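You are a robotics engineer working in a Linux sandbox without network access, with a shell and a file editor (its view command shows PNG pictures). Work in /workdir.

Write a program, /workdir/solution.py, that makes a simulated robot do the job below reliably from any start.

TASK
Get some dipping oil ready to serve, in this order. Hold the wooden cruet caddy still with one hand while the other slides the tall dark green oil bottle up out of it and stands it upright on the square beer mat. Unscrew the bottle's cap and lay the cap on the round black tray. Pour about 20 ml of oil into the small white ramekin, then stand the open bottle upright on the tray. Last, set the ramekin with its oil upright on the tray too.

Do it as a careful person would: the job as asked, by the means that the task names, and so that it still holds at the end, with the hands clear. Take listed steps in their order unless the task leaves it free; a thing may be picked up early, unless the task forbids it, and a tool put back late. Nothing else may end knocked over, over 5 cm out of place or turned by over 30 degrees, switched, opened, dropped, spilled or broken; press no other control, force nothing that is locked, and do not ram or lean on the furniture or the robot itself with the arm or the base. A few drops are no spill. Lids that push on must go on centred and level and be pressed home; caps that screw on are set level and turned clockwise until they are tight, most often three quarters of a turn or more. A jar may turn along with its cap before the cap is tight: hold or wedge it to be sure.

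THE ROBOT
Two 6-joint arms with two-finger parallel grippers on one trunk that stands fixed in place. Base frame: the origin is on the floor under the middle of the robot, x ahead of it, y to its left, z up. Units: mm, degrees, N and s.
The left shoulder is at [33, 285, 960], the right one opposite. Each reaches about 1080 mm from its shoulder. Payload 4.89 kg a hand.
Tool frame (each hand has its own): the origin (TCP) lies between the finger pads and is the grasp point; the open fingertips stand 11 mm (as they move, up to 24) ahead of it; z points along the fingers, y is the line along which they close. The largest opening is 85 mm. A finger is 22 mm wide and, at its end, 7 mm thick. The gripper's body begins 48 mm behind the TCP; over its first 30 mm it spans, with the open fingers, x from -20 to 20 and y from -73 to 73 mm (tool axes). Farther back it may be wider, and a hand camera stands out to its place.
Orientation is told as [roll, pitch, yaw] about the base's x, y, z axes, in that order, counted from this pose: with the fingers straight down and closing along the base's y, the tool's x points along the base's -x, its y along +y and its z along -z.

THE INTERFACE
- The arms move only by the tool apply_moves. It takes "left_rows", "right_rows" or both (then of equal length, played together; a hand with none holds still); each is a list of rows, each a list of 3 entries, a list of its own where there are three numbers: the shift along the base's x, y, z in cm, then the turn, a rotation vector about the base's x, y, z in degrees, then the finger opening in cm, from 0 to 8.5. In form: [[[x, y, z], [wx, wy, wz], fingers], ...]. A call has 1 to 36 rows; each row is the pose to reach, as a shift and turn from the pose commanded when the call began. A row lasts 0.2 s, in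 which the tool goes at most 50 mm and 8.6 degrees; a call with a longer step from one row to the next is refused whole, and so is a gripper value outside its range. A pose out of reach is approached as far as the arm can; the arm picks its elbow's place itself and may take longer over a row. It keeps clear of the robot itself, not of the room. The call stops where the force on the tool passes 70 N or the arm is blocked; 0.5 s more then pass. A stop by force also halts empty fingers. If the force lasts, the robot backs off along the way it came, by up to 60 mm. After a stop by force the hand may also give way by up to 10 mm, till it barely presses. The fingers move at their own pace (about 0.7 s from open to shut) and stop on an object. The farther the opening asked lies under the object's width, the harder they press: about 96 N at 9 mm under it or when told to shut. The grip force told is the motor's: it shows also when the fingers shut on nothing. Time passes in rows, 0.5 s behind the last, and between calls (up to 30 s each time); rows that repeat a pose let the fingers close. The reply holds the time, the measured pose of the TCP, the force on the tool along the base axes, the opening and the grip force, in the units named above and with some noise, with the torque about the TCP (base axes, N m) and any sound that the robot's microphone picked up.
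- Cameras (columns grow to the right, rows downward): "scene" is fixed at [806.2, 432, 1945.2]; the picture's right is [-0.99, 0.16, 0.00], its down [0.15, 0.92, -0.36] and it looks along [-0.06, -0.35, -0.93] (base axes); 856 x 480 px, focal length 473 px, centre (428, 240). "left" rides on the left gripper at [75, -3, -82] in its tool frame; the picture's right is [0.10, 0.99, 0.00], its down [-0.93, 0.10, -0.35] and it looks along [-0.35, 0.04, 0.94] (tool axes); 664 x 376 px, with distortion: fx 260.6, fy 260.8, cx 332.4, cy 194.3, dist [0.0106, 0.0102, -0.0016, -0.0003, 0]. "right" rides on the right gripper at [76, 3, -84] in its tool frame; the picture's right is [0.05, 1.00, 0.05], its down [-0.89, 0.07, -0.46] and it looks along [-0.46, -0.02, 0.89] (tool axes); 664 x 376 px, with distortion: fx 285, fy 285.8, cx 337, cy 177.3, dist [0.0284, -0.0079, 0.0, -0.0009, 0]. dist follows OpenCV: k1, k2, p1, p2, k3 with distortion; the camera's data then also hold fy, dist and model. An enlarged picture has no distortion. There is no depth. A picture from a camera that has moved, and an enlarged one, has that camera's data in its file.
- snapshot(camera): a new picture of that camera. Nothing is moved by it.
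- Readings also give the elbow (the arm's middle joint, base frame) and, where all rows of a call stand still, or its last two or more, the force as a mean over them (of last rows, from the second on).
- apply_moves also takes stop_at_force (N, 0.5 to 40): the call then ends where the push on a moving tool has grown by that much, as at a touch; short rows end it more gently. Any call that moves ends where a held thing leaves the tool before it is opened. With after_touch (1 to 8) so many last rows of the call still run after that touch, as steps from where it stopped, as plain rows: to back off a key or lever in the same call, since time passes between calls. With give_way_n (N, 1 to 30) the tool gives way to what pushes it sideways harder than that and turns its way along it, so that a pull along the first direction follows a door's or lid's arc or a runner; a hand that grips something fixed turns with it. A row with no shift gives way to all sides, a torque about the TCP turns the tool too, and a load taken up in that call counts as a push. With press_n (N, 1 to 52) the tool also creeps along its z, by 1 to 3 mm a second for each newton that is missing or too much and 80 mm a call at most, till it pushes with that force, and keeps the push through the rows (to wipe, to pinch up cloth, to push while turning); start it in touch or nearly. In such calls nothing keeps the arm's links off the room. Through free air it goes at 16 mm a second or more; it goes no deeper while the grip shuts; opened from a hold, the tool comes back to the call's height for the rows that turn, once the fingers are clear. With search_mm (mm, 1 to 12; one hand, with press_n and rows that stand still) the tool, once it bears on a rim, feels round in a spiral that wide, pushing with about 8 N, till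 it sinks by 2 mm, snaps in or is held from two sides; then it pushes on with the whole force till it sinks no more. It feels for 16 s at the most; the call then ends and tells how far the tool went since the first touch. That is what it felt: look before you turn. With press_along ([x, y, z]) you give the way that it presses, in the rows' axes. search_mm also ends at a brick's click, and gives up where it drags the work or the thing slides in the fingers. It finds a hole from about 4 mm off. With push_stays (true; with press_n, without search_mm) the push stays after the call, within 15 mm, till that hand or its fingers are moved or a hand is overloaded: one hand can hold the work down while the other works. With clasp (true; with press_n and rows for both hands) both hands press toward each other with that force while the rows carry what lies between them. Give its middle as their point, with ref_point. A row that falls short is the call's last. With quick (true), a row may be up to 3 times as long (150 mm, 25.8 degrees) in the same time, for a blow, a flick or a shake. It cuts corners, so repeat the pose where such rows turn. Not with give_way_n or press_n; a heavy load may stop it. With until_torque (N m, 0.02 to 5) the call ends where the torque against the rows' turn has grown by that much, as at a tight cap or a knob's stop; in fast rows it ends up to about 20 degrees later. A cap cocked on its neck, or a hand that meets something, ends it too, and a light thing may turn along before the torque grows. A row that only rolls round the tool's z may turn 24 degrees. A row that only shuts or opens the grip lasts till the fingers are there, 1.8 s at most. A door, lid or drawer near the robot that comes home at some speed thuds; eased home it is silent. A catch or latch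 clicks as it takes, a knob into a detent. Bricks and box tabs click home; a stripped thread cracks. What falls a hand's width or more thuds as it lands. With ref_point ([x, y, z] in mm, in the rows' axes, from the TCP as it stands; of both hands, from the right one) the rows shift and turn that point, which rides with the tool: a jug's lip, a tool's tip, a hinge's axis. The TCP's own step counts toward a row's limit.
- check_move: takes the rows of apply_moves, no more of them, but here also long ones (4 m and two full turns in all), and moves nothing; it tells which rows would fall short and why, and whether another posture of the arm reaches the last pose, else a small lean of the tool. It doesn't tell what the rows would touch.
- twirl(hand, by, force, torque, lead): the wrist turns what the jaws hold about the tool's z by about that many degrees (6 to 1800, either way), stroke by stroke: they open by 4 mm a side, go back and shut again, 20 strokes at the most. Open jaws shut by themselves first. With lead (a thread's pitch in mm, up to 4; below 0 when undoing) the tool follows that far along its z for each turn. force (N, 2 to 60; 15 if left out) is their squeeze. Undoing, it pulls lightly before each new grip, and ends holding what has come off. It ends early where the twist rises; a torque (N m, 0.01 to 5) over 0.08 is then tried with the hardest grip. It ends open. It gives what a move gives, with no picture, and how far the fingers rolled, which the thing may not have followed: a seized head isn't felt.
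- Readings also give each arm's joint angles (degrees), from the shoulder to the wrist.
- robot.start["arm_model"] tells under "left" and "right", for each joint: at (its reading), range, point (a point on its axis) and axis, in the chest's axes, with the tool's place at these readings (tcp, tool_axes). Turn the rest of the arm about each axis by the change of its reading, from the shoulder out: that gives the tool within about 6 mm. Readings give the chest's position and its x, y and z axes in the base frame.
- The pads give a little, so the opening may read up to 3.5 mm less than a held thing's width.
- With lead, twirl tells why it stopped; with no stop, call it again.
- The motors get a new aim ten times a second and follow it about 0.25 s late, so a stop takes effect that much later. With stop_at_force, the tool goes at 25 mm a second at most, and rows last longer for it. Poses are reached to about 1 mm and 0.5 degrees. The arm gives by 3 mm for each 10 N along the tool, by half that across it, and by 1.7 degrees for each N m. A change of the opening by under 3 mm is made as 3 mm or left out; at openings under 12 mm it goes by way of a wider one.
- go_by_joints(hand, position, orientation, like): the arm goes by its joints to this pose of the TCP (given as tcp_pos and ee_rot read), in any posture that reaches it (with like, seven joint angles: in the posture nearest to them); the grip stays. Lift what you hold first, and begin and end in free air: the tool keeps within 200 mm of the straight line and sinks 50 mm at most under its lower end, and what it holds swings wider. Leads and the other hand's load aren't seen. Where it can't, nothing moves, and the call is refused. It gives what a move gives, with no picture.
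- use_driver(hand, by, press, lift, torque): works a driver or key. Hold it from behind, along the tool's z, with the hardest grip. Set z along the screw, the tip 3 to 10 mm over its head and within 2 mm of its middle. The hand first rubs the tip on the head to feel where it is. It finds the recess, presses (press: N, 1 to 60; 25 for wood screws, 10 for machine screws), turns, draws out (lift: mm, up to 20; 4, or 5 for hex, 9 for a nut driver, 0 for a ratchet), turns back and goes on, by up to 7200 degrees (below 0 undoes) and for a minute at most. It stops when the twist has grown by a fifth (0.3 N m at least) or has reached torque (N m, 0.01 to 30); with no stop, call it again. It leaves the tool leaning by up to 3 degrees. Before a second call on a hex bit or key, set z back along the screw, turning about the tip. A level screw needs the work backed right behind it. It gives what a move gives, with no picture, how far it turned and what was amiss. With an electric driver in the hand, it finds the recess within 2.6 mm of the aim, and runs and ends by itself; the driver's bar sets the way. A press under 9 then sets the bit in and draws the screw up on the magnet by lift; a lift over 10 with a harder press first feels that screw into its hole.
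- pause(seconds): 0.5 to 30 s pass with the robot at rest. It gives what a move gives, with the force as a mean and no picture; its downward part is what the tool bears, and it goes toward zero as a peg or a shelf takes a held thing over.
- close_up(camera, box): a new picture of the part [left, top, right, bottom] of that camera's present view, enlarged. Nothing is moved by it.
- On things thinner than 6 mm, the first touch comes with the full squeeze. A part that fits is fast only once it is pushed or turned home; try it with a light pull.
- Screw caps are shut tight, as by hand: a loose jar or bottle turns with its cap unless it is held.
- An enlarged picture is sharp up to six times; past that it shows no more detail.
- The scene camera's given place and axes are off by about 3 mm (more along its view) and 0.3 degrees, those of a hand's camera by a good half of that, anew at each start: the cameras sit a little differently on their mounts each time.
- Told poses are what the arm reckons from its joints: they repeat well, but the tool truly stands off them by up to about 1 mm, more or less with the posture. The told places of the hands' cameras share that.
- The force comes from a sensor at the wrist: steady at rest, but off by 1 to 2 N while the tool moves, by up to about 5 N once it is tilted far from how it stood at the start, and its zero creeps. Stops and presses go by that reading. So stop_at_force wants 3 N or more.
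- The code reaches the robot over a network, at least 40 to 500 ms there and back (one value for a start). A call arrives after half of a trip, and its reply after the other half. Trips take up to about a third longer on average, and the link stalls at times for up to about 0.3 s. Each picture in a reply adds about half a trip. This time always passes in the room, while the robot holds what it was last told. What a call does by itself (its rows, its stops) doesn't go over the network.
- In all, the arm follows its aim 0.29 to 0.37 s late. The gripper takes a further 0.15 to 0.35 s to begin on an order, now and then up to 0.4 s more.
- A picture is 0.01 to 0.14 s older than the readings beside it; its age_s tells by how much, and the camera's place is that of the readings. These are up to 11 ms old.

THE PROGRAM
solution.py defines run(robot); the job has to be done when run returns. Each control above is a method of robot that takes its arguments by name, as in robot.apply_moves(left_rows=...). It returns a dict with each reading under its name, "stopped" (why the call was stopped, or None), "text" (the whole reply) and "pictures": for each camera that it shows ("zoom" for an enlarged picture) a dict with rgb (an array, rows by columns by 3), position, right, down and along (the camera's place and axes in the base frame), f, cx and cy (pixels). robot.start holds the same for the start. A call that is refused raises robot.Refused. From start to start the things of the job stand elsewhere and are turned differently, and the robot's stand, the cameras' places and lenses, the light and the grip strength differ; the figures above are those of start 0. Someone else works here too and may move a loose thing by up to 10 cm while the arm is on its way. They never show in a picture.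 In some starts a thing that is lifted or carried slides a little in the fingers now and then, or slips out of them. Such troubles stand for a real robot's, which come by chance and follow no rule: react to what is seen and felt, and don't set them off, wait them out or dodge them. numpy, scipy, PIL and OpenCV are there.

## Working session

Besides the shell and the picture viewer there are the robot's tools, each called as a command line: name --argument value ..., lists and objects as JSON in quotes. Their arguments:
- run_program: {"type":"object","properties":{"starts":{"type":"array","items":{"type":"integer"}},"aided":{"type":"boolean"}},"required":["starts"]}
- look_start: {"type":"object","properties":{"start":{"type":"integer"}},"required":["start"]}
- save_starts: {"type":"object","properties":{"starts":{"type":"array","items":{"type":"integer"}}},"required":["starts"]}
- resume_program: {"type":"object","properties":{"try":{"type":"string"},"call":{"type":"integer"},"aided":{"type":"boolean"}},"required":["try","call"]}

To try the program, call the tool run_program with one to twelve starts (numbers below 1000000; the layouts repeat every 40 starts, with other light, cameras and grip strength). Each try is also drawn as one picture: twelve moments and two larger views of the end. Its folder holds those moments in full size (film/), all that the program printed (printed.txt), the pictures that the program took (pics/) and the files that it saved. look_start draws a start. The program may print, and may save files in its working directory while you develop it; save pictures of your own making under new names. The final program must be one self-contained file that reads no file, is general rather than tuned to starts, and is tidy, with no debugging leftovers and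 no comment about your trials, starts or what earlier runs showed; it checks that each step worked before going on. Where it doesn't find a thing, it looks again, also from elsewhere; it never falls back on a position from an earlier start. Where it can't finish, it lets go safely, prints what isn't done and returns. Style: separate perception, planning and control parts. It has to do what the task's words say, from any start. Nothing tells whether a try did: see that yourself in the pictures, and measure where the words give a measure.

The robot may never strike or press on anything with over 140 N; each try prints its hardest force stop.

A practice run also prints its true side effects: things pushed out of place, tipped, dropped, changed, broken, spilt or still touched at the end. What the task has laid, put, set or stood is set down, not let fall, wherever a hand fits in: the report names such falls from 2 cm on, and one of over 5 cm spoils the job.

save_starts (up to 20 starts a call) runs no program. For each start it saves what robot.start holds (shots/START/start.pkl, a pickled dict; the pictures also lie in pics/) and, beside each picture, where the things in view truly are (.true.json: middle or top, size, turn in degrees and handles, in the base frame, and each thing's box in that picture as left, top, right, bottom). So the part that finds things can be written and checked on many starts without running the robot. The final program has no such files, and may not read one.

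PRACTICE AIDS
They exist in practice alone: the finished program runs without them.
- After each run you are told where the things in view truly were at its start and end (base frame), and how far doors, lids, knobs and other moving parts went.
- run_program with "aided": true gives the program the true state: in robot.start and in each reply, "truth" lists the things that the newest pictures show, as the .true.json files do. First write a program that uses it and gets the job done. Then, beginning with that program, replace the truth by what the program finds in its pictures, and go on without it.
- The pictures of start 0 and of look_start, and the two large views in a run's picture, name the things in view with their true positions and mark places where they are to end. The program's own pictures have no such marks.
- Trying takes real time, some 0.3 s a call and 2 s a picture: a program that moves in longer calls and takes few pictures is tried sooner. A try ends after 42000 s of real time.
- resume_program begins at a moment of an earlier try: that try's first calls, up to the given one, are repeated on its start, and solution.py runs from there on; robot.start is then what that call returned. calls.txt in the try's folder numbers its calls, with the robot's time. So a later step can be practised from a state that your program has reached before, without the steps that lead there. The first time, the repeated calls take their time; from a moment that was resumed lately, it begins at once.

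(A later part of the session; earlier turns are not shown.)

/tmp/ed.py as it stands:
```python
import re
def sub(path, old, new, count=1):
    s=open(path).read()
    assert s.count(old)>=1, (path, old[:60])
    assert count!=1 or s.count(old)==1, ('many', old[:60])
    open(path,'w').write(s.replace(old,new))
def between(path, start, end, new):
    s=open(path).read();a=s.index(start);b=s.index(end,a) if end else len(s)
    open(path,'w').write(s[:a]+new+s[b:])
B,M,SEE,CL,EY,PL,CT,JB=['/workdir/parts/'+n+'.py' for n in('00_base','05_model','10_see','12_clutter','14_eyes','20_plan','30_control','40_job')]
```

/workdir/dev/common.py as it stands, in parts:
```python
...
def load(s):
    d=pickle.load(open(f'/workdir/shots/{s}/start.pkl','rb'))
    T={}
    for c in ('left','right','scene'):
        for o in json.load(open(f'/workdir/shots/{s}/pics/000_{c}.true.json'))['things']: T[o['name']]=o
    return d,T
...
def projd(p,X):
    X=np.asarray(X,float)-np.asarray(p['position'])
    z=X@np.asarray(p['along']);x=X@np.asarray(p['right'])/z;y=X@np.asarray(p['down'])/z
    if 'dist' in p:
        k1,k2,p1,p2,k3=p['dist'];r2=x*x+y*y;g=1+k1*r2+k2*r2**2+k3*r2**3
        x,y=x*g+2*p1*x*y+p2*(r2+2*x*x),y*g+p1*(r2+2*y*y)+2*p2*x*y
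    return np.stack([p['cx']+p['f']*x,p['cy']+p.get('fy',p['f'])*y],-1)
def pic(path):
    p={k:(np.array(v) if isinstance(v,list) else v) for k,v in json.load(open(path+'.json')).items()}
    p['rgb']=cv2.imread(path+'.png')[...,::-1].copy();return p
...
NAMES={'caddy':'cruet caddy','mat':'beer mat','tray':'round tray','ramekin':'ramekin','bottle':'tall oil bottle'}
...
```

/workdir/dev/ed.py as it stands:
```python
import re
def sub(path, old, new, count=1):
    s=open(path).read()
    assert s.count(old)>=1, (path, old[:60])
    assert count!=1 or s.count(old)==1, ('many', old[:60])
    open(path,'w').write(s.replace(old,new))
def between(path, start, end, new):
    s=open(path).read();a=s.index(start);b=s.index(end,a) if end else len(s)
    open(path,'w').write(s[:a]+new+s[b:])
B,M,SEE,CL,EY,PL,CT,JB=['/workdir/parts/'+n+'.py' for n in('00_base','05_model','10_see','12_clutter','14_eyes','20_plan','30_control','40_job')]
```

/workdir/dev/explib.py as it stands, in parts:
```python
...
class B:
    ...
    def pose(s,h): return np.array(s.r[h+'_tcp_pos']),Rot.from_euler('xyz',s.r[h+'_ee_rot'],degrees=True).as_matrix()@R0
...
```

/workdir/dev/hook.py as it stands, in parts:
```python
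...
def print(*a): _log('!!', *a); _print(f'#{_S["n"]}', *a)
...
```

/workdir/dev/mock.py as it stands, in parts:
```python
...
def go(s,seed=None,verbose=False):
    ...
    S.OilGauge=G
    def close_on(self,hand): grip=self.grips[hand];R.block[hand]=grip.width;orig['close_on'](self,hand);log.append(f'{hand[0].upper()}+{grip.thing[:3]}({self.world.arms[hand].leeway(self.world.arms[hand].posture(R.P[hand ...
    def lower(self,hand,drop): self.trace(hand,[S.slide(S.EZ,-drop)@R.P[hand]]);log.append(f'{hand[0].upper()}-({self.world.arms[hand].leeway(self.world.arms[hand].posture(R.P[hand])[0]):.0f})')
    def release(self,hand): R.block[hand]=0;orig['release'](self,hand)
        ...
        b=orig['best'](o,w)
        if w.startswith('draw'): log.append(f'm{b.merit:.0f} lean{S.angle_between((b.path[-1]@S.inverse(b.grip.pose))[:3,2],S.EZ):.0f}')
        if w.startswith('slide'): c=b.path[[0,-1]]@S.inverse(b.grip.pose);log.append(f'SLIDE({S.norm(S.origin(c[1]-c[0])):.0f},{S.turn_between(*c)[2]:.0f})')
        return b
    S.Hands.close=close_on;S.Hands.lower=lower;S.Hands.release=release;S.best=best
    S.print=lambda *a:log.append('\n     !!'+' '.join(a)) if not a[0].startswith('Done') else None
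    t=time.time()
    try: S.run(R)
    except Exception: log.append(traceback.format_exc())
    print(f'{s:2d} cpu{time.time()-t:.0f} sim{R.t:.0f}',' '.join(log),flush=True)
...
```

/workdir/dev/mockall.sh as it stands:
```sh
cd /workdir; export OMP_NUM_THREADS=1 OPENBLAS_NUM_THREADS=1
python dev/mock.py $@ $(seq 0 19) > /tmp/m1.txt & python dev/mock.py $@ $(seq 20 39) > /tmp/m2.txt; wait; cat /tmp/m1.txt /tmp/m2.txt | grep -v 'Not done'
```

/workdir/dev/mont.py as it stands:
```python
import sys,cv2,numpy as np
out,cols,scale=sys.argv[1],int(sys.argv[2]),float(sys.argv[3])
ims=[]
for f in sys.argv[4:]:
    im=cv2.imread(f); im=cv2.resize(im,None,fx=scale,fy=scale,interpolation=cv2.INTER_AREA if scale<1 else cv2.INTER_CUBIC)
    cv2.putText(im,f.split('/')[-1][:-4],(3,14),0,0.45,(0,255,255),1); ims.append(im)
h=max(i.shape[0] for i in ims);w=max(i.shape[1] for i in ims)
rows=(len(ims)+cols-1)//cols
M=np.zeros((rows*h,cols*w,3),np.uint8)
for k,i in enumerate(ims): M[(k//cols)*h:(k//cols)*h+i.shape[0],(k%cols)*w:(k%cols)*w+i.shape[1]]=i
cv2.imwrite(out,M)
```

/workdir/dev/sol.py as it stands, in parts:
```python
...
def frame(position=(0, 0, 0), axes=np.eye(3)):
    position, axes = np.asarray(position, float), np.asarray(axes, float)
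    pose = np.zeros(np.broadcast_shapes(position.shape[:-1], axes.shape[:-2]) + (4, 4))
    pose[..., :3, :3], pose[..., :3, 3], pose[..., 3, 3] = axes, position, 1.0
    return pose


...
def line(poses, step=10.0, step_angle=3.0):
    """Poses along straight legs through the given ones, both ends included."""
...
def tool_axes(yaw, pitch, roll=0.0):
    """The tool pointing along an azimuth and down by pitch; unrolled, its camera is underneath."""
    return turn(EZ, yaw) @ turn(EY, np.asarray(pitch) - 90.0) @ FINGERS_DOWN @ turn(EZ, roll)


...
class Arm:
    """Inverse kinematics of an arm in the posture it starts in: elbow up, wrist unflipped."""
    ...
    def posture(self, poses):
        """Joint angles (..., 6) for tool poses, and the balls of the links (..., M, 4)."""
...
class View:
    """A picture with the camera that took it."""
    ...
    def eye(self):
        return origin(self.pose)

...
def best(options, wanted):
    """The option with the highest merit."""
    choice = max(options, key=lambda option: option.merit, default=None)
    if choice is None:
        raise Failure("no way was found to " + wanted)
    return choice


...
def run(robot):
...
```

```bash
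cd /workdir && python - <<'E'
import sys;sys.path.insert(0,'dev')
from ed import *
f='/workdir/dev/mock.py'
sub(f,"""posture(R.P[hand])[0]):.0f})')
    def release""","""posture(R.P[hand])[0]):.0f})');return 0.
    def release""")
sub(f,"log.append(traceback.format_exc())","log.append('!!'+' | '.join(traceback.format_exc().splitlines()[-4:]))")
open('/workdir/dev/mockall.sh','w').write('''cd /workdir; export OMP_NUM_THREADS=1 OPENBLAS_NUM_THREADS=1
python dev/mock.py $@ $(seq 0 8) $(seq 10 19) > /tmp/m1.txt & python dev/mock.py $@ $(seq 20 23) $(seq 25 39) > /tmp/m2.txt; wait; cat /tmp/m1.txt /tmp/m2.txt | grep -v 'Not done' | grep -B1 -E '!!' | cut -c1-240 | head -40; grep -ohE '^ ?[0-9]+ cpu|HIGH[0-9/]+' /tmp/m[12].txt | tr '\\n' ' ' | sed -E 's/( *[0-9]+ cpu)+( +[0-9]+ cpu)/\\2/g'
''')
E
sh dev/mockall.sh
```

```text
 0 cpu HIGH138/5  1 cpu HIGH138/4  2 cpu HIGH249/5  3 cpu HIGH292/4 HIGH78/4  4 cpu HIGH115/4  6 cpu HIGH157/4 HIGH301/5 HIGH211/5  7 cpu HIGH83/5  8 cpu HIGH178/3 11 cpu HIGH80/5 12 cpu HIGH82/4 13 cpu HIGH337/4 14 cpu HIGH87/4 HIGH234/5 HIGH300/5 HIGH241/7 15 cpu HIGH278/5 16 cpu HIGH76/3 HIGH78/5 17 cpu HIGH134/4 18 cpu HIGH181/5 20 cpu HIGH116/3 21 cpu HIGH67/3 HIGH274/4 23 cpu HIGH120/5 25 cpu HIGH235/5 26 cpu HIGH101/4 27 cpu HIGH152/4 28 cpu HIGH93/8 30 cpu HIGH258/6 HIGH70/3 HIGH65/3 HIGH125/3 31 cpu HIGH82/3 32 cpu HIGH76/4 HIGH90/3 33 cpu HIGH68/3 HIGH144/4 34 cpu HIGH63/3 37 cpu HIGH61/4 38 cpu HIGH211/3 39 cpu HIGH83/6 
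```

run_program --starts '[44,54,81,82,85,88,90,92,96,97,99,100]' --aided true

```text
start 44: the program ran to its end; ended at 414 s after 216 calls; force stops 0; side effects: none; picture: runs/016_start44/film.png
truly, at the start (base frame, mm): cruet caddy middle [956.0, 185.0, 933.0], turned 124.0 degrees; tall oil bottle middle [970.0, 151.0, 905.0], turned 136.0 degrees; beer mat middle [1002.0, 27.0, 741.0], turned -166.0 degrees; round tray middle [807.0, 426.0, 751.0], turned 94.0 degrees; ramekin middle [812.0, -128.0, 763.0], turned -105.0 degrees
truly, at the end (base frame, mm): cruet caddy middle [955.0, 186.0, 933.0], turned 125.0 degrees; tall oil bottle middle [716.0, 376.0, 900.0], turned -141.0 degrees; beer mat middle [1002.0, 27.0, 741.0], turned -166.0 degrees; round tray middle [807.0, 426.0, 751.0], turned 94.0 degrees; ramekin middle [841.0, 443.0, 767.0], turned -131.0 degrees
truly, parts that move: menu left panel turns from 172 (shut) to 0 (open) degrees: 41 at the start, 41 to 41 on the way, 41 at the end; menu right panel turns from 172 (shut) to 0 (open) degrees: 43 at the start, 43 to 43 on the way, 43 at the end
#39 slid [ -3.3 -14.1   3.1]
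#102 slid [-1.  -9.9 -0.5]
#179 slid [-1.  -8.3 -0.8]
#216 Done, with about 20 ml of oil in the ramekin.

start 54: the simulator could not run this start; take another

start 81: the simulator could not run this start; take another

start 82: the simulator could not run this start; take another

start 85: the simulator could not run this start; take another

start 88: the simulator could not run this start; take another

start 90: the program ran to its end; ended at 188 s after 100 calls; force stops 0; side effects: none; picture: runs/016_start90/film.png
truly, at the start (base frame, mm): cruet caddy middle [983.0, 6.0, 933.0], turned 91.0 degrees; tall oil bottle middle [986.0, -39.0, 904.0], turned -92.0 degrees; beer mat middle [1027.0, -164.0, 741.0], turned -68.0 degrees; round tray middle [828.0, 255.0, 751.0], turned 74.0 degrees; ramekin middle [653.0, -339.0, 763.0], turned -87.0 degrees
truly, at the end (base frame, mm): cruet caddy middle [983.0, 7.0, 933.0], turned 90.0 degrees; tall oil bottle middle [727.0, 0.0, 897.0], turned -123.0 degrees; beer mat middle [1027.0, -164.0, 741.0], turned -68.0 degrees; round tray middle [828.0, 255.0, 751.0], turned 74.0 degrees; ramekin middle [653.0, -339.0, 763.0], turned -87.0 degrees
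truly, parts that move: menu left panel turns from 172 (shut) to 0 (open) degrees: 41 at the start, 41 to 41 on the way, 41 at the end; menu right panel turns from 172 (shut) to 0 (open) degrees: 43 at the start, 43 to 43 on the way, 43 at the end
#84 Trying to pour the oil: the right hand did not arrive (stopped in row 18 (right hand): the arm was blocked; the commanded pose is now the measured one)
#87 Trying to pour the oil: the right hand did not arrive (stopped in row 3 (right hand): the arm was blocked (forearm on something outside); the commanded pose is now the measured one)
#90 Trying to pour the oil: the right hand did not arrive (stopped in row 2 (right hand): the arm was blocked (forearm on something outside); the commanded pose is now the measured one)
#93 Trying to pour the oil: the right hand did not arrive (stopped in row 2 (right hand): the arm was blocked (forearm on something outside); the commanded pose is now the measured one)
#100 Not done: pour the oil; stand the bottle on the tray; set the ramekin on the tray

start 92: the simulator could not run this start; take another

start 96: the program ran to its end; ended at 341 s after 214 calls; force stops 0; side effects: none; picture: runs/016_start96/film.png
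truly, at the start (base frame, mm): cruet caddy middle [826.0, 110.0, 932.0], turned 74.0 degrees; tall oil bottle middle [819.0, 74.0, 904.0], turned 173.0 degrees; beer mat middle [943.0, -231.0, 740.0], turned 87.0 degrees; round tray middle [720.0, 547.0, 752.0], turned -169.0 degrees; ramekin middle [652.0, 56.0, 762.0], turned -138.0 degrees
truly, at the end (base frame, mm): cruet caddy middle [825.0, 109.0, 932.0], turned 74.0 degrees; tall oil bottle middle [650.0, 468.0, 900.0], turned 173.0 degrees; beer mat middle [943.0, -231.0, 740.0], turned 87.0 degrees; round tray middle [720.0, 547.0, 752.0], turned -169.0 degrees; ramekin middle [754.0, 560.0, 767.0], turned 115.0 degrees
truly, parts that move: menu left panel turns from 172 (shut) to 0 (open) degrees: 41 at the start, 41 to 41 on the way, 41 at the end; menu right panel turns from 172 (shut) to 0 (open) degrees: 43 at the start, 43 to 43 on the way, 43 at the end
#130 slid [ 2.6 -5.3  1. ]
#167 slid [-0.4 -1.7 -2.2]
#176 slid [-0.9  7.   1.5]
#214 Done, with about 23 ml of oil in the ramekin.

start 97: the simulator could not run this start; take another

start 99: the simulator could not run this start; take another

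start 100: the simulator could not run this start; take another
```

```bash
cd /workdir; ls runs | tail -5; df -h . | tail -1; du -sh runs; sed -n '/== pour/,$p' runs/016_start90/log.txt | cut -c1-260 | head -24; for s in 44 96; do grep -h '^  dash' runs/016_start$s/log.txt | tail -n +10 | tr '\n' ';'; echo; done
```

```text
016_start90
016_start92
016_start96
016_start97
016_start99
/dev/vda        252G  3.5G   78G   5% /
1.8G	runs
== pour the oil
80 156.8 l travel 15 [ 499.2  318.  1221.3] F [0.9 0.2 1.1] M [0.05, 0.17, -0.08] w 53.9   
81 158.7 l set_fingers 2 [ 499.4  318.4 1221.6] F [1.1 0.  0.4] M [0.04, 0.14, -0.09] w 85.2   
  see ramekin s#82:0.97/1.00 l#83:0.97/0.52 2 [ 653.5 -340.3  741.5] err [ 0.5 -1.3  1.5] sd [2.3 2.6 1.9]
84 164.1 r travel 18 [ 528.5 -350.8  886.4] F [ 0.5  0.1 -5.7] M [-0.05, 0.0, 0.07] w 52.4 stopped in row 18 (right hand): the arm was blocked; the commanded pose is now the measured one {'the right forearm leant on something, up to 21 N': '', 'stops so far': 
!! Trying to pour the oil: the right hand did not arrive (stopped in row 18 (right hand): the arm was blocked; the commanded pose is now the measured one)
  see ramekin l#85:0.98/1.00 s#86:0.96/0.91 2 [ 653.2 -339.7  741.4] err [ 0.2 -0.7  1.4] sd [2.3 2.5 2.4]
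87 166.5 r travel 3 [ 526.2 -352.2  886.8] F [ 0.9 -0.2 -5.4] M [-0.06, 0.01, 0.11] w 52.4 stopped in row 3 (right hand): the arm was blocked (forearm on something outside); the commanded pose is now t {'the right forearm leant on something, up to 59 N': '', '
!! Trying to pour the oil: the right hand did not arrive (stopped in row 3 (right hand): the arm was blocked (forearm on something outside); the commanded pose is now the measured one)
  see ramekin l#88:1.00/1.00 s#89:0.98/0.93 2 [ 652.9 -339.2  741.4] err [-0.1 -0.2  1.4] sd [2.2 2.5 2.6]
90 168.8 r travel 2 [ 524.  -353.   886.8] F [ 1.2 -0.2 -5.6] M [-0.06, 0.03, 0.15] w 52.4 stopped in row 2 (right hand): the arm was blocked (forearm on something outside); the commanded pose is now t {'the right forearm leant on something, up to 49 N': '', '
!! Trying to pour the oil: the right hand did not arrive (stopped in row 2 (right hand): the arm was blocked (forearm on something outside); the commanded pose is now the measured one)
  see ramekin l#91:1.00/1.00 s#92:0.96/0.93 2 [ 652.8 -339.1  741.3] err [-0.2 -0.1  1.3] sd [2.2 2.5 2.7]
93 171.2 r travel 2 [ 521.7 -353.3  886.6] F [ 0.6 -0.7 -5.9] M [0.01, 0.01, 0.05] w 52.4 stopped in row 2 (right hand): the arm was blocked (forearm on something outside); the commanded pose is now t {'the right forearm leant on something, up to 55 N': '', 'h
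!! Trying to pour the oil: the right hand did not arrive (stopped in row 2 (right hand): the arm was blocked (forearm on something outside); the commanded pose is now the measured one)
== let go
94 175.7 r travel 17 [724.9  -2.2 898.2] F [-0.6  0.7 -6.7] M [-0.03, -0.12, -0.14] w 52.4  {'the right forearm leant on something, up to 24 N': '', 'hardest press of base, trunk or arm so far': '52 N', 'stops so far': 4} bottle off [-0.5  0.5  1.4] tilt 0.4/1
  slide r l#95 r#96 [ 0.8 -0.3  0.1] 0.82 
97 180.6 r lower 33 [725.1  -2.5 862.9] F [-0.7  1.  -4.1] M [-0.06, -0.11, -0.17] w 52.4 stopped in row 15 (right hand): the force on the tool changed by as much as was asked; the commanded pose now  {'hardest press of base, trunk or arm so far': '52 N', 'sto
98 182.4 r set_fingers 2 [725.2  -2.5 862.8] F [-0.4  0.8 -1.2] M [-0.01, -0.14, -0.16] w 85.2  {'hardest press of base, trunk or arm so far': '52 N', 'stops so far': 4} 
99 184.5 r release 6 [659.8 -20.7 894.7] F [-0.3  1.2 -1.5] M [-0.04, -0.17, -0.19] w 85.2  {'hardest press of base, trunk or arm so far': '52 N', 'stops so far': 4} 
== leave the caddy in its place
== take the hands away
100 188.4 r travel 15 [ 499.5 -381.4 1221.2] F [-0.6  0.6 -0.5] M [-0.07, -0.07, -0.08] w 85.2  {'hardest press of base, trunk or arm so far': '52 N', 'stops so far': 4} 
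  dash 87.92 x3 -> 0.0;  dash 89.02 x3 -> 0.0;  dash 90.12 x3 -> 0.0;  dash 91.22 x3 -> 0.0;  dash 92.32 x3 -> 4.5;  dash 92.39 x2 -> 8.5;  dash 92.30 x1 -> 11.2;  dash 92.09 x1 -> 14.0;  dash 91.87 x1 -> 14.2;  dash 92.26 x1 -> 15.3;  dash 92.45 x1 -> 20.4;
  dash 88.20 x3 -> 0.0;  dash 88.30 x3 -> 0.0;  dash 89.40 x3 -> 0.0;  dash 90.50 x3 -> 0.0;  dash 91.60 x3 -> 0.0;  dash 92.70 x3 -> 0.0;  dash 93.80 x3 -> 11.0;  dash 93.32 x1 -> 13.0;  dash 93.28 x1 -> 13.3;  dash 93.66 x1 -> 13.7;  dash 92.99 x1 -> 23.0;
```

View /workdir/runs/016_start90/film.png

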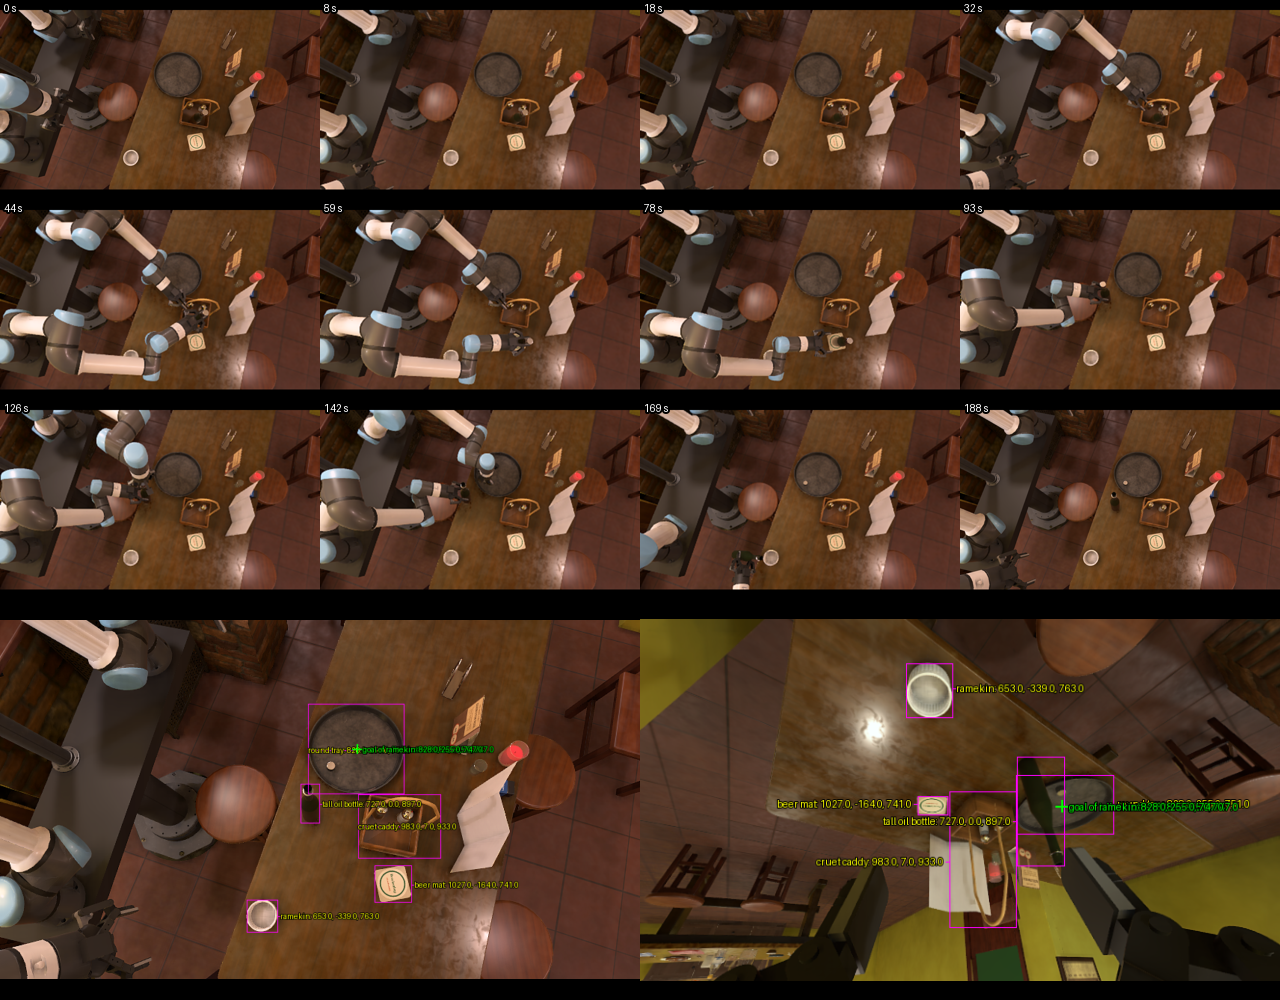

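```bash
cd /workdir && for s in 54 81 82 92; do echo $s; ls -la runs/016_start$s | head -8; done; ls runs/016_start90/pics | grep -c png; ls runs/016_start90/pics | grep -E 'scene|left|right' | grep png | tr '\n' ' '; sed -n '84,86p' runs/016_start90/calls.txt | cut -c1-200
```

```text
54
total 11460
drwxr-xr-x  4 agent agent    4096 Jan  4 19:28 .
drwxr-xr-x 54 agent agent    4096 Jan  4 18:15 ..
drwxr-xr-x  2 agent agent   12288 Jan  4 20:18 .link
-rw-r--r--  1 agent agent  449344 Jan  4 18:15 clutter.npy
-rw-r--r--  1 agent agent   13236 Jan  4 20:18 log.txt
drwxr-xr-x  2 agent agent   12288 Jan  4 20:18 pics
-rw-r--r--  1 agent agent     196 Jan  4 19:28 printed.txt
81
total 2168
drwxr-xr-x  4 agent agent    4096 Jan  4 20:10 .
drwxr-xr-x 54 agent agent    4096 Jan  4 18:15 ..
drwxr-xr-x  2 agent agent   12288 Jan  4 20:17 .link
-rw-r--r--  1 agent agent  469152 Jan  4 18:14 clutter.npy
-rw-r--r--  1 agent agent   12286 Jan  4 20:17 log.txt
drwxr-xr-x  2 agent agent   12288 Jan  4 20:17 pics
-rw-r--r--  1 agent agent      27 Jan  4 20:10 printed.txt
82
total 3836
drwxr-xr-x  4 agent agent    4096 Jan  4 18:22 .
drwxr-xr-x 54 agent agent    4096 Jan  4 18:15 ..
drwxr-xr-x  2 agent agent   12288 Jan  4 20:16 .link
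-rw-r--r--  1 agent agent  583616 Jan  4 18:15 clutter.npy
-rw-r--r--  1 agent agent   13222 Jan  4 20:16 log.txt
drwxr-xr-x  2 agent agent   12288 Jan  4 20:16 pics
-rw-r--r--  1 agent agent      53 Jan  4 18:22 printed.txt
92
total 472
drwxr-xr-x  4 agent agent   4096 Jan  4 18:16 .
drwxr-xr-x 54 agent agent   4096 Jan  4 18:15 ..
drwxr-xr-x  2 agent agent  12288 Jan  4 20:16 .link
-rw-r--r--  1 agent agent 322496 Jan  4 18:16 clutter.npy
-rw-r--r--  1 agent agent  13893 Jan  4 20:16 log.txt
drwxr-xr-x  2 agent agent  12288 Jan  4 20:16 pics
-rw-r--r--  1 agent agent      0 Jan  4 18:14 printed.txt
56
000_left.png 000_right.png 000_scene.png 001_scene.png 005_scene.png 006_left.png 007_right.png 028_left.png 034_right.png 040_right.png 044_left.png 045_right.png 054_right.png 055_left.png 063_right.png 070_right.png 074_right.png 095_left.png 117_right.png 84 164.1 s apply_moves
85 164.3 s close_up
86 164.6 s close_up
```

```bash
cd /workdir && for s in 54 81 82 85 88 92 97 99 100; do echo "--$s $(stat -c %y runs/016_start$s/log.txt | cut -c12-19) $(grep '^==' runs/016_start$s/log.txt | tail -1) | $(tail -1 runs/016_start$s/log.txt | cut -c1-60)"; cat runs/016_start$s/printed.txt | cut -c1-150 | tr '\n' ';'; echo;  grep -h '^  dash' runs/016_start$s/log.txt | grep -v -- '-> 0.0' | cut -c7- | tr '\n' ';'; echo; done; ls -l --time-style=full-iso runs/016_start44/pics/*.png | awk '{print substr($7,1,8), $9}' | sed 's,runs/016_start44/pics/,,' | awk 'NR%12==0' | tr '\n' ' '
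```

```text
--54 20:18:08 == pour the oil |   slide r l#190 r#191 [ 0.  -0.1  0.1] 0.62 
#32 slid [ -1.3 -23.1   3.5];#38 slid [-2.9 18.  -0.4];#102 slid [ -3.4 -11.8  -0.8];#115 slid [ 1.7  3.3 -3.3];#132 slid [ -0.7 -11.6  -0.6];#141 slid [ 0.  -9.  -0.2];#170 slid [ 0.1  7.6 -0.1];
 91.67 x3 -> 0.7; 92.05 x3 -> 7.6; 91.92 x2 -> 7.6; 91.36 x2 -> 9.5; 91.56 x1 -> 8.5; 92.01 x1 -> 8.4; 92.46 x1 -> 8.5; 92.88 x1 -> 9.1;
--81 20:17:54 == pour the oil |   slide r l#180 r#181 [-0.3  3.2 -0.3] 0.72 
#176 slid [ 0.1 -6.7  0.6];
 91.50 x3 -> 0.9; 91.88 x3 -> 5.2; 91.96 x2 -> 7.3; 92.13 x2 -> 8.1; 92.47 x1 -> 8.4; 92.85 x1 -> 9.8; 92.94 x1 -> 13.5; 92.49 x1 -> 14.9; 92.60 x1 -> 15.6; 91.89 x1 -> 17.6;
--82 20:16:27 == pour the oil |   slide r l#196 r#197 [-2.  -2.9 -0.2] 0.72 
#99 slid [ 1.2 11.6  2.4];#112 slid [-2.3 -3.5 -1.4];
 92.57 x3 -> 1.8; 92.86 x3 -> 6.4; 92.92 x2 -> 7.2; 93.27 x2 -> 7.1; 93.72 x2 -> 8.5; 93.98 x1 -> 8.6; 94.41 x1 -> 12.6; 93.86 x1 -> 10.0; 94.31 x1 -> 12.3; 94.19 x1 -> 13.9; 94.26 x1 -> 15.2; 94.39 x1 -> 14.5;
--85 20:14:52 == pour the oil |   slide r l#182 r#183 [ 0.1 -0.8  0.2] 0.69 
#142 slid [-2.9 -5.9  1. ];
 92.60 x3 -> 6.4; 91.51 x2 -> 7.4; 91.82 x2 -> 6.3; 92.27 x2 -> 7.7; 92.53 x2 -> 6.6; 92.98 x2 -> 7.6; 93.30 x2 -> 9.3; 93.52 x1 -> 8.4; 93.97 x1 -> 11.5; 93.67 x1 -> 13.7; 93.59 x1 -> 14.0;
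--88 20:18:19 == set the ramekin on the tray | 246 369.3 l travel 36 [675.2 627.5 849.4] F [-1.5  0.5 -2. ]
#98 slid [  0.9 -11.1   1.7];#107 slid [ -2.4 -16.9  -2.4];#112 slid [-1.1  9.9 -1.2];#117 slid [  0.6 -19.6   0.7];#122 slid [-0.2 25.4  0. ];#127 slid [0.3 6.7 1. ];#208 slid [-0.2  7.4 -0. ];
 91.67 x3 -> 2.6; 91.90 x2 -> 6.1; 91.87 x2 -> 8.3; 92.03 x1 -> 9.2; 92.27 x1 -> 7.9; 92.72 x2 -> 10.1; 92.87 x1 -> 14.7; 92.20 x1 -> 15.2; 92.50 x1 -> 14.9; 92.95 x1 -> 15.3; 93.32 x1 -> 20.2;
--92 20:16:51 == pour the oil |   dash 93.52 x1 -> 21.5

 91.50 x3 -> 0.3; 91.92 x3 -> 5.2; 91.96 x2 -> 6.0; 92.30 x2 -> 7.3; 92.57 x2 -> 9.1; 92.79 x1 -> 10.0; 93.02 x1 -> 12.5; 92.84 x1 -> 12.2; 93.29 x1 -> 15.5; 92.93 x1 -> 15.5; 93.38 x1 -> 18.6; 93.09 x1 -> 18.6; 93.52 x1 -> 21.5;
--97 20:18:10 == pour the oil |   slide r l#181 r#182 [1.4 0.  1.2] 0.80 
#125 slid [ 0.7 -1.9  1.9];
 91.60 x3 -> 2.1; 91.87 x2 -> 4.6; 91.98 x2 -> 6.2; 92.21 x2 -> 7.9; 92.44 x2 -> 8.2; 92.84 x1 -> 8.6; 93.22 x1 -> 11.0; 93.07 x1 -> 13.4; 92.94 x1 -> 14.1; 93.21 x1 -> 15.3;
--99 20:14:12 == pour the oil | 187 330.6 r lean 2 [ 741.8 -396.1  831. ] F [ 1.9 -0.8 -4. ]
#34 slid [ -0.7 -26.6   0.2];#40 slid [-2.6 -9.3 -0.4];#78 Trying to lay the cap on the tray: the cap slipped out of the left hand;#146 slid [  0.2 -10.6  -0.1];#151 slid [-0.2 -6.5  1. ];#164 slid [  0.6 -14.8  -0.7];#169 slid [  0.4 -11.    1. ];#186 slid [ 3.4 25.8 -2.2];
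 92.80 x3 -> 0.1; 93.90 x3 -> 0.2; 94.00 x3 -> 7.6; 92.82 x2 -> 7.0; 93.27 x2 -> 7.6; 93.64 x2 -> 7.4; 94.09 x2 -> 8.4;
--100 20:17:47 == pour the oil |   slide r l#193 r#194 [ 0.5 -0.2  0.5] 0.66 
#38 slid [-3.8 -6.   0.2];#101 slid [-1.3 -0.5 -3.2];#110 slid [-0.9  0.8 -4. ];#139 slid [ 0.  -8.4  0.9];#160 slid [ 1.5 -8.1  1.6];#169 slid [-1.2 -1.3 -2.2];
 93.63 x3 -> 4.2; 92.72 x2 -> 2.5; 93.17 x2 -> 1.3; 92.62 x3 -> 1.1; 93.07 x3 -> 1.2; 93.52 x3 -> 1.3; 93.96 x3 -> 3.5; 94.22 x2 -> 4.6; 94.53 x2 -> 4.9;
00:00:00 012_zoom.png 00:00:00 034_left.png 00:00:00 065_zoom.png 00:00:00 104_left.png 00:00:00 126_right.png 00:00:00 146_right.png 00:00:00 164_right.png 00:00:00 181_right.png 00:00:00 199_right.png 00:00:00 223_zoom.png 00:00:00 247_left.png 
```

```bash
cd /workdir && python dev/mont.py /tmp/a.png 2 1 runs/016_start90/pics/005_scene.png runs/016_start90/pics/000_right.png runs/016_start90/pics/007_right.png runs/016_start90/pics/006_left.png
```

```text
(no output)
```

View /tmp/a.png

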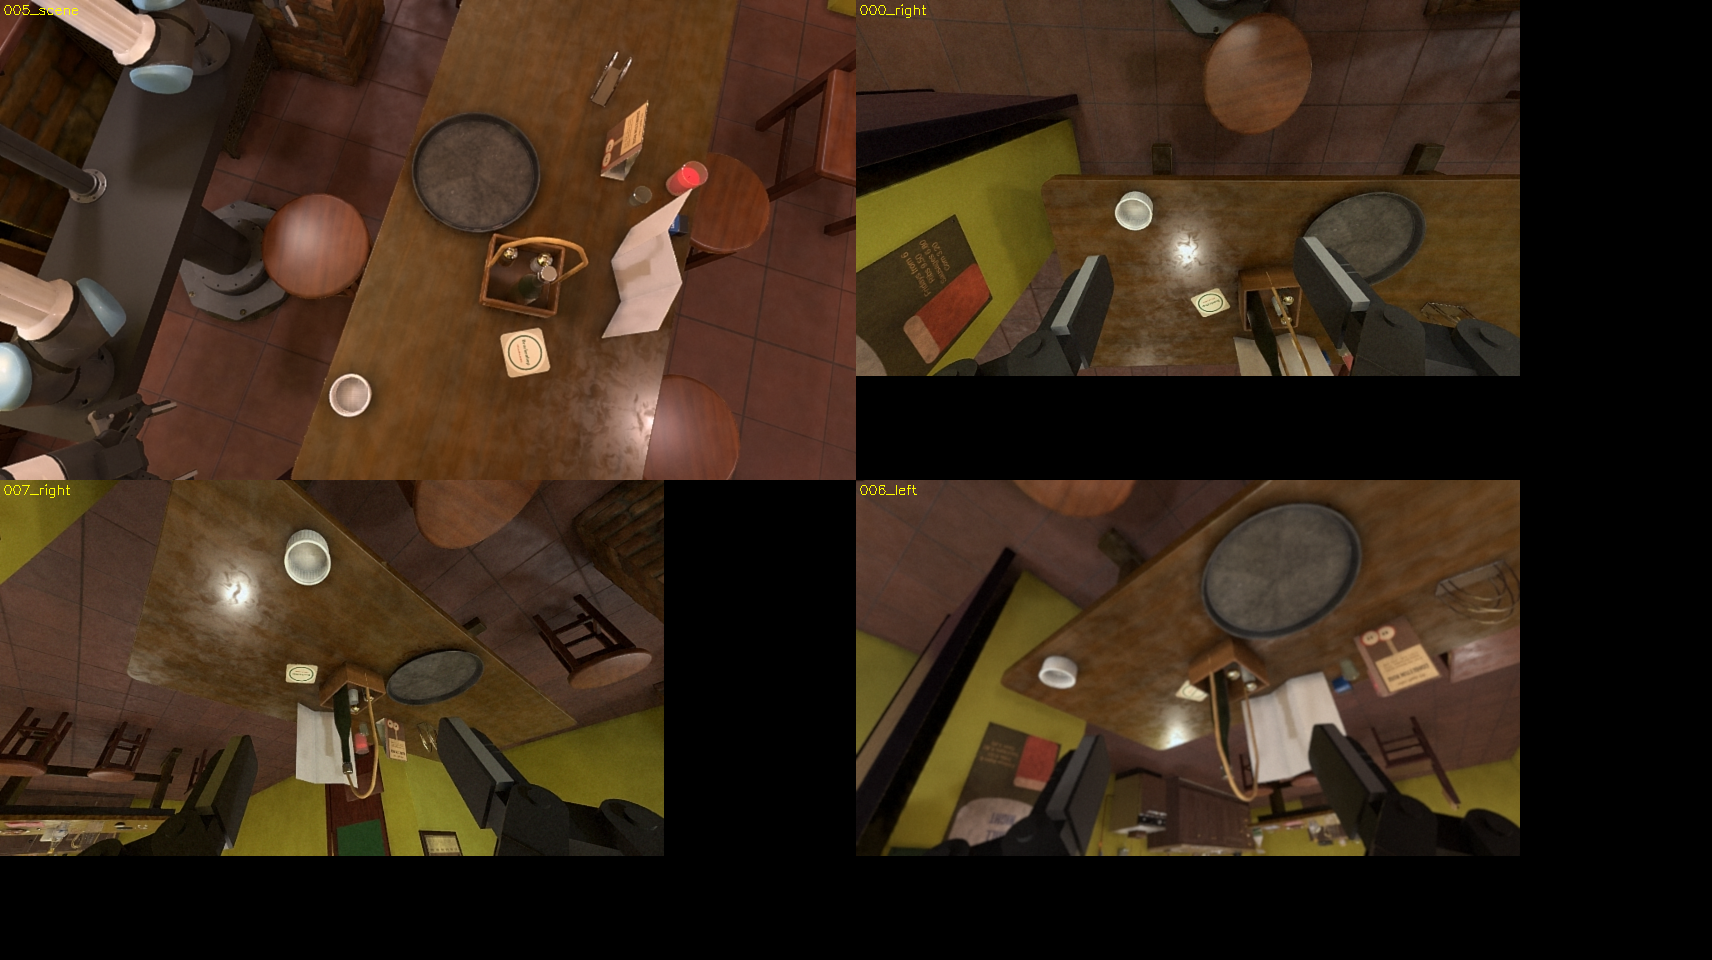

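```bash
cd /workdir && cat dev/common.py | head -40; cat dev/slides.py; cat > /tmp/p.py <<'E'
import sys;sys.path.insert(0,'/workdir/dev')
from mock import *
v=S.View('right',pic('/workdir/runs/016_start90/pics/000_right'))
def ray(v,uv):
    xy=cv2.undistortPoints(np.array([[uv]],float),np.array([[v.focal[0],0,v.centre[0]],[0,v.focal[1],v.centre[1]],[0,0,1]]),np.array(v.distortion))[0,0]
    return v.pose[:3,:3]@np.r_[xy,1]
for uv,z in (((222,95),0),((222,104),0),((214,120),0),((186,178),740)):
    r=ray(v,uv);print(uv,v.eye+r*(z-v.eye[2])/r[2])
d,T=load(10);A=S.Arm('right',d)
for yaw in (60,70,80,90):
  for pitch in (25,35):
    a,b=A.posture(S.frame([528.5,-350.8,886.4])@S.tool_axes(yaw,pitch,40));i=(b[:,1]-b[:,3]).argmin();print(yaw,pitch,a,b[i],b[0])
E
python /tmp/p.py; cat runs/016_start90/pics/09[0-4]*.json | head -c 600; ls runs/016_start90/.link | head
```

```text
import json,pickle,numpy as np,cv2
def load(s):
    d=pickle.load(open(f'/workdir/shots/{s}/start.pkl','rb'))
    T={}
    for c in ('left','right','scene'):
        for o in json.load(open(f'/workdir/shots/{s}/pics/000_{c}.true.json'))['things']: T[o['name']]=o
    return d,T
def proj(p,X):
    X=np.asarray(X,float)-p['position']
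    z=X@p['along']; return np.stack([p['cx']+p['f']*(X@p['right'])/z,p['cy']+p.get('fy',p['f'])*(X@p['down'])/z],-1)
def ortho(p,z,x0=450,x1=1400,y0=-650,y1=950,res=4):
    xs=np.arange(x1,x0,-res);ys=np.arange(y1,y0,-res)
    X,Y=np.meshgrid(xs,ys,indexing='ij')
    uv=proj(p,np.stack([X,Y,np.full(X.shape,z)],-1)).astype(np.float32)
    return cv2.remap(p['rgb'],uv[...,0],uv[...,1],cv2.INTER_LINEAR)
def projd(p,X):
    X=np.asarray(X,float)-np.asarray(p['position'])
    z=X@np.asarray(p['along']);x=X@np.asarray(p['right'])/z;y=X@np.asarray(p['down'])/z
    if 'dist' in p:
        k1,k2,p1,p2,k3=p['dist'];r2=x*x+y*y;g=1+k1*r2+k2*r2**2+k3*r2**3
        x,y=x*g+2*p1*x*y+p2*(r2+2*x*x),y*g+p1*(r2+2*y*y)+2*p2*x*y
    return np.stack([p['cx']+p['f']*x,p['cy']+p.get('fy',p['f'])*y],-1)
def pic(path):
    p={k:(np.array(v) if isinstance(v,list) else v) for k,v in json.load(open(path+'.json')).items()}
    p['rgb']=cv2.imread(path+'.png')[...,::-1].copy();return p
def plane(p,o,ex,ey,xr,yr,res=0.5,grid=20,gain=1.0):
    xs=np.arange(xr[0],xr[1],res);ys=np.arange(yr[1],yr[0],-res)
    X,Y=np.meshgrid(xs,ys)
    uv=projd(p,np.asarray(o)+X[...,None]*np.asarray(ex)+Y[...,None]*np.asarray(ey)).astype(np.float32)
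    im=cv2.remap(p['rgb'],uv[...,0],uv[...,1],cv2.INTER_CUBIC)
    im=(255*(im/255.)**(1/gain)).astype(np.uint8)
    if grid:
        o2=im.copy()
        for x in range(int(np.ceil(xr[0]/grid))*grid,int(xr[1]),grid):
            u=int((x-xr[0])/res);cv2.line(o2,(u,0),(u,9999),(0,255,255),1);cv2.putText(im,str(x),(u,10),0,0.35,(0,255,255),1)
        for y in range(int(np.ceil(yr[0]/grid))*grid,int(yr[1]),grid):
            v=int((yr[1]-y)/res);cv2.line(o2,(0,v),(9999,v),(0,255,255),1);cv2.putText(im,str(y),(0,v),0,0.35,(0,255,255),1)
        im=cv2.addWeighted(im,0.8,o2,0.2,0)
    return im
def save(n,ims):
import sys,re,glob,numpy as np
for d in sorted(glob.glob(f'/workdir/runs/{sys.argv[1]}*')):
    last={}
    for l in open(d+'/log.txt'):
        m=re.match(r'(\d+) (\S+) (\w) (\w+) (\d+) .* w (\S+) .*?(\w+) off \[(.*?)\] tilt (\S+)/(\S+)',l)
        k=re.match(r'(\d+) (\S+) (\w) ',l)
        if m:
            o=np.array(m[8].split(),float);dt=float(m[10])-float(m[9]) if m[10]!='None' else 0
            p=last.get(m[3])
            if p and (np.linalg.norm(o-p[0])>4 or abs(dt-p[1])>1.9 or abs(float(m[6])-p[2])>.6): print(d.split('/')[-1],m[1],m[2],m[3],m[4],m[5],m[7],'w',p[2],m[6],p[0],'->',o,f'dtilt {p[1]:.1f} -> {dt:.1f}')
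            last[m[3]]=(o,dt,float(m[6]))
        elif k: last.pop(k[3],None)
(222, 95) [ 413. -690.    0.]
(222, 104) [ 452. -702.    0.]
(214, 120) [ 521. -762.    0.]
(186, 178) [ 556. -554.  740.]
60 25 [-39.  12. 142. 135.  27. -71.] [ 256. -591. 1021.   52.] [ 130. -478. 1375.   62.]
60 35 [-36.   9. 141. 142.  35. -60.] [ 266. -579. 1040.   52.] [ 113. -458. 1380.   62.]
70 25 [-38.  13. 134. 114.  30. -87.] [ 300. -618. 1044.   52.] [ 138. -481. 1373.   62.]
70 35 [-35.  10. 134. 124.  38. -75.] [ 302. -600. 1060.   52.] [ 120. -462. 1379.   62.]
80 25 [-36.  17. 126.  99.  35. -99.] [ 348. -639. 1057.   52.] [ 158. -492. 1367.   62.]
80 35 [-33.  13. 127. 110.  41. -87.] [ 343. -617. 1075.   52.] [ 137. -471. 1375.   62.]
90 25 [ -34.   20.  118.   89.   41. -107.] [ 396. -653. 1065.   52.] [ 184. -502. 1358.   62.]
90 35 [-31.  16. 120. 100.  46. -97.] [ 386. -628. 1085.   52.] [ 159. -481. 1369.   62.]cat: 'runs/016_start90/pics/09[0-4]*.json': No such file or directory
ls: cannot access 'runs/016_start90/.link': No such file or directory
```

```bash
cd /workdir
cat > /tmp/p.py <<'E'
import sys;sys.path.insert(0,'/workdir/dev')
from common import *
ims=[]
for s in range(40):
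    d,T=load(s);ys=[T[NAMES[n]]['centre'][1] for n in('mat','ramekin','tray','caddy')]
    X,Y=np.meshgrid(np.arange(1050,400,-4.),np.arange(100,-900,-4.),indexing='ij');P=np.stack([X,Y,0*X+742],-1);best=None
    for c in('right','left','scene'):
        p=d['pictures'][c];uv=projd(p,P).astype(np.float32);im=cv2.remap(p['rgb'],uv[...,0],uv[...,1],1)
        q=(im.sum(-1)>0)[(X<800)&(Y<min(ys))&(Y>min(ys)-500)].mean()+.05*(c=='scene')+.02*(c=='right')
        if best is None or q>best[0]: best=q,im
    im=(255*(best[1]/255)**.7).astype(np.uint8)
    for y in range(0,-900,-100): u=int((100-y)/4);cv2.line(im,(u,150),(u,163),(255,255,255));cv2.putText(im,str(-y//100),(u+1,161),0,.35,(255,255,255))
    for y,c in((min(ys)-215,(0,255,255)),(np.mean(ys)-494,(255,0,255))): u=int((100-y)/4);cv2.line(im,(u,0),(u,40),c)
    cv2.putText(im,str(s),(2,12),0,.45,(255,255,0));ims.append(im)
cv2.imwrite('/tmp/a.png',np.vstack([np.hstack(ims[i:i+8]) for i in range(0,40,8)])[...,::-1])
E
python /tmp/p.py
```

```text
(no output)
```

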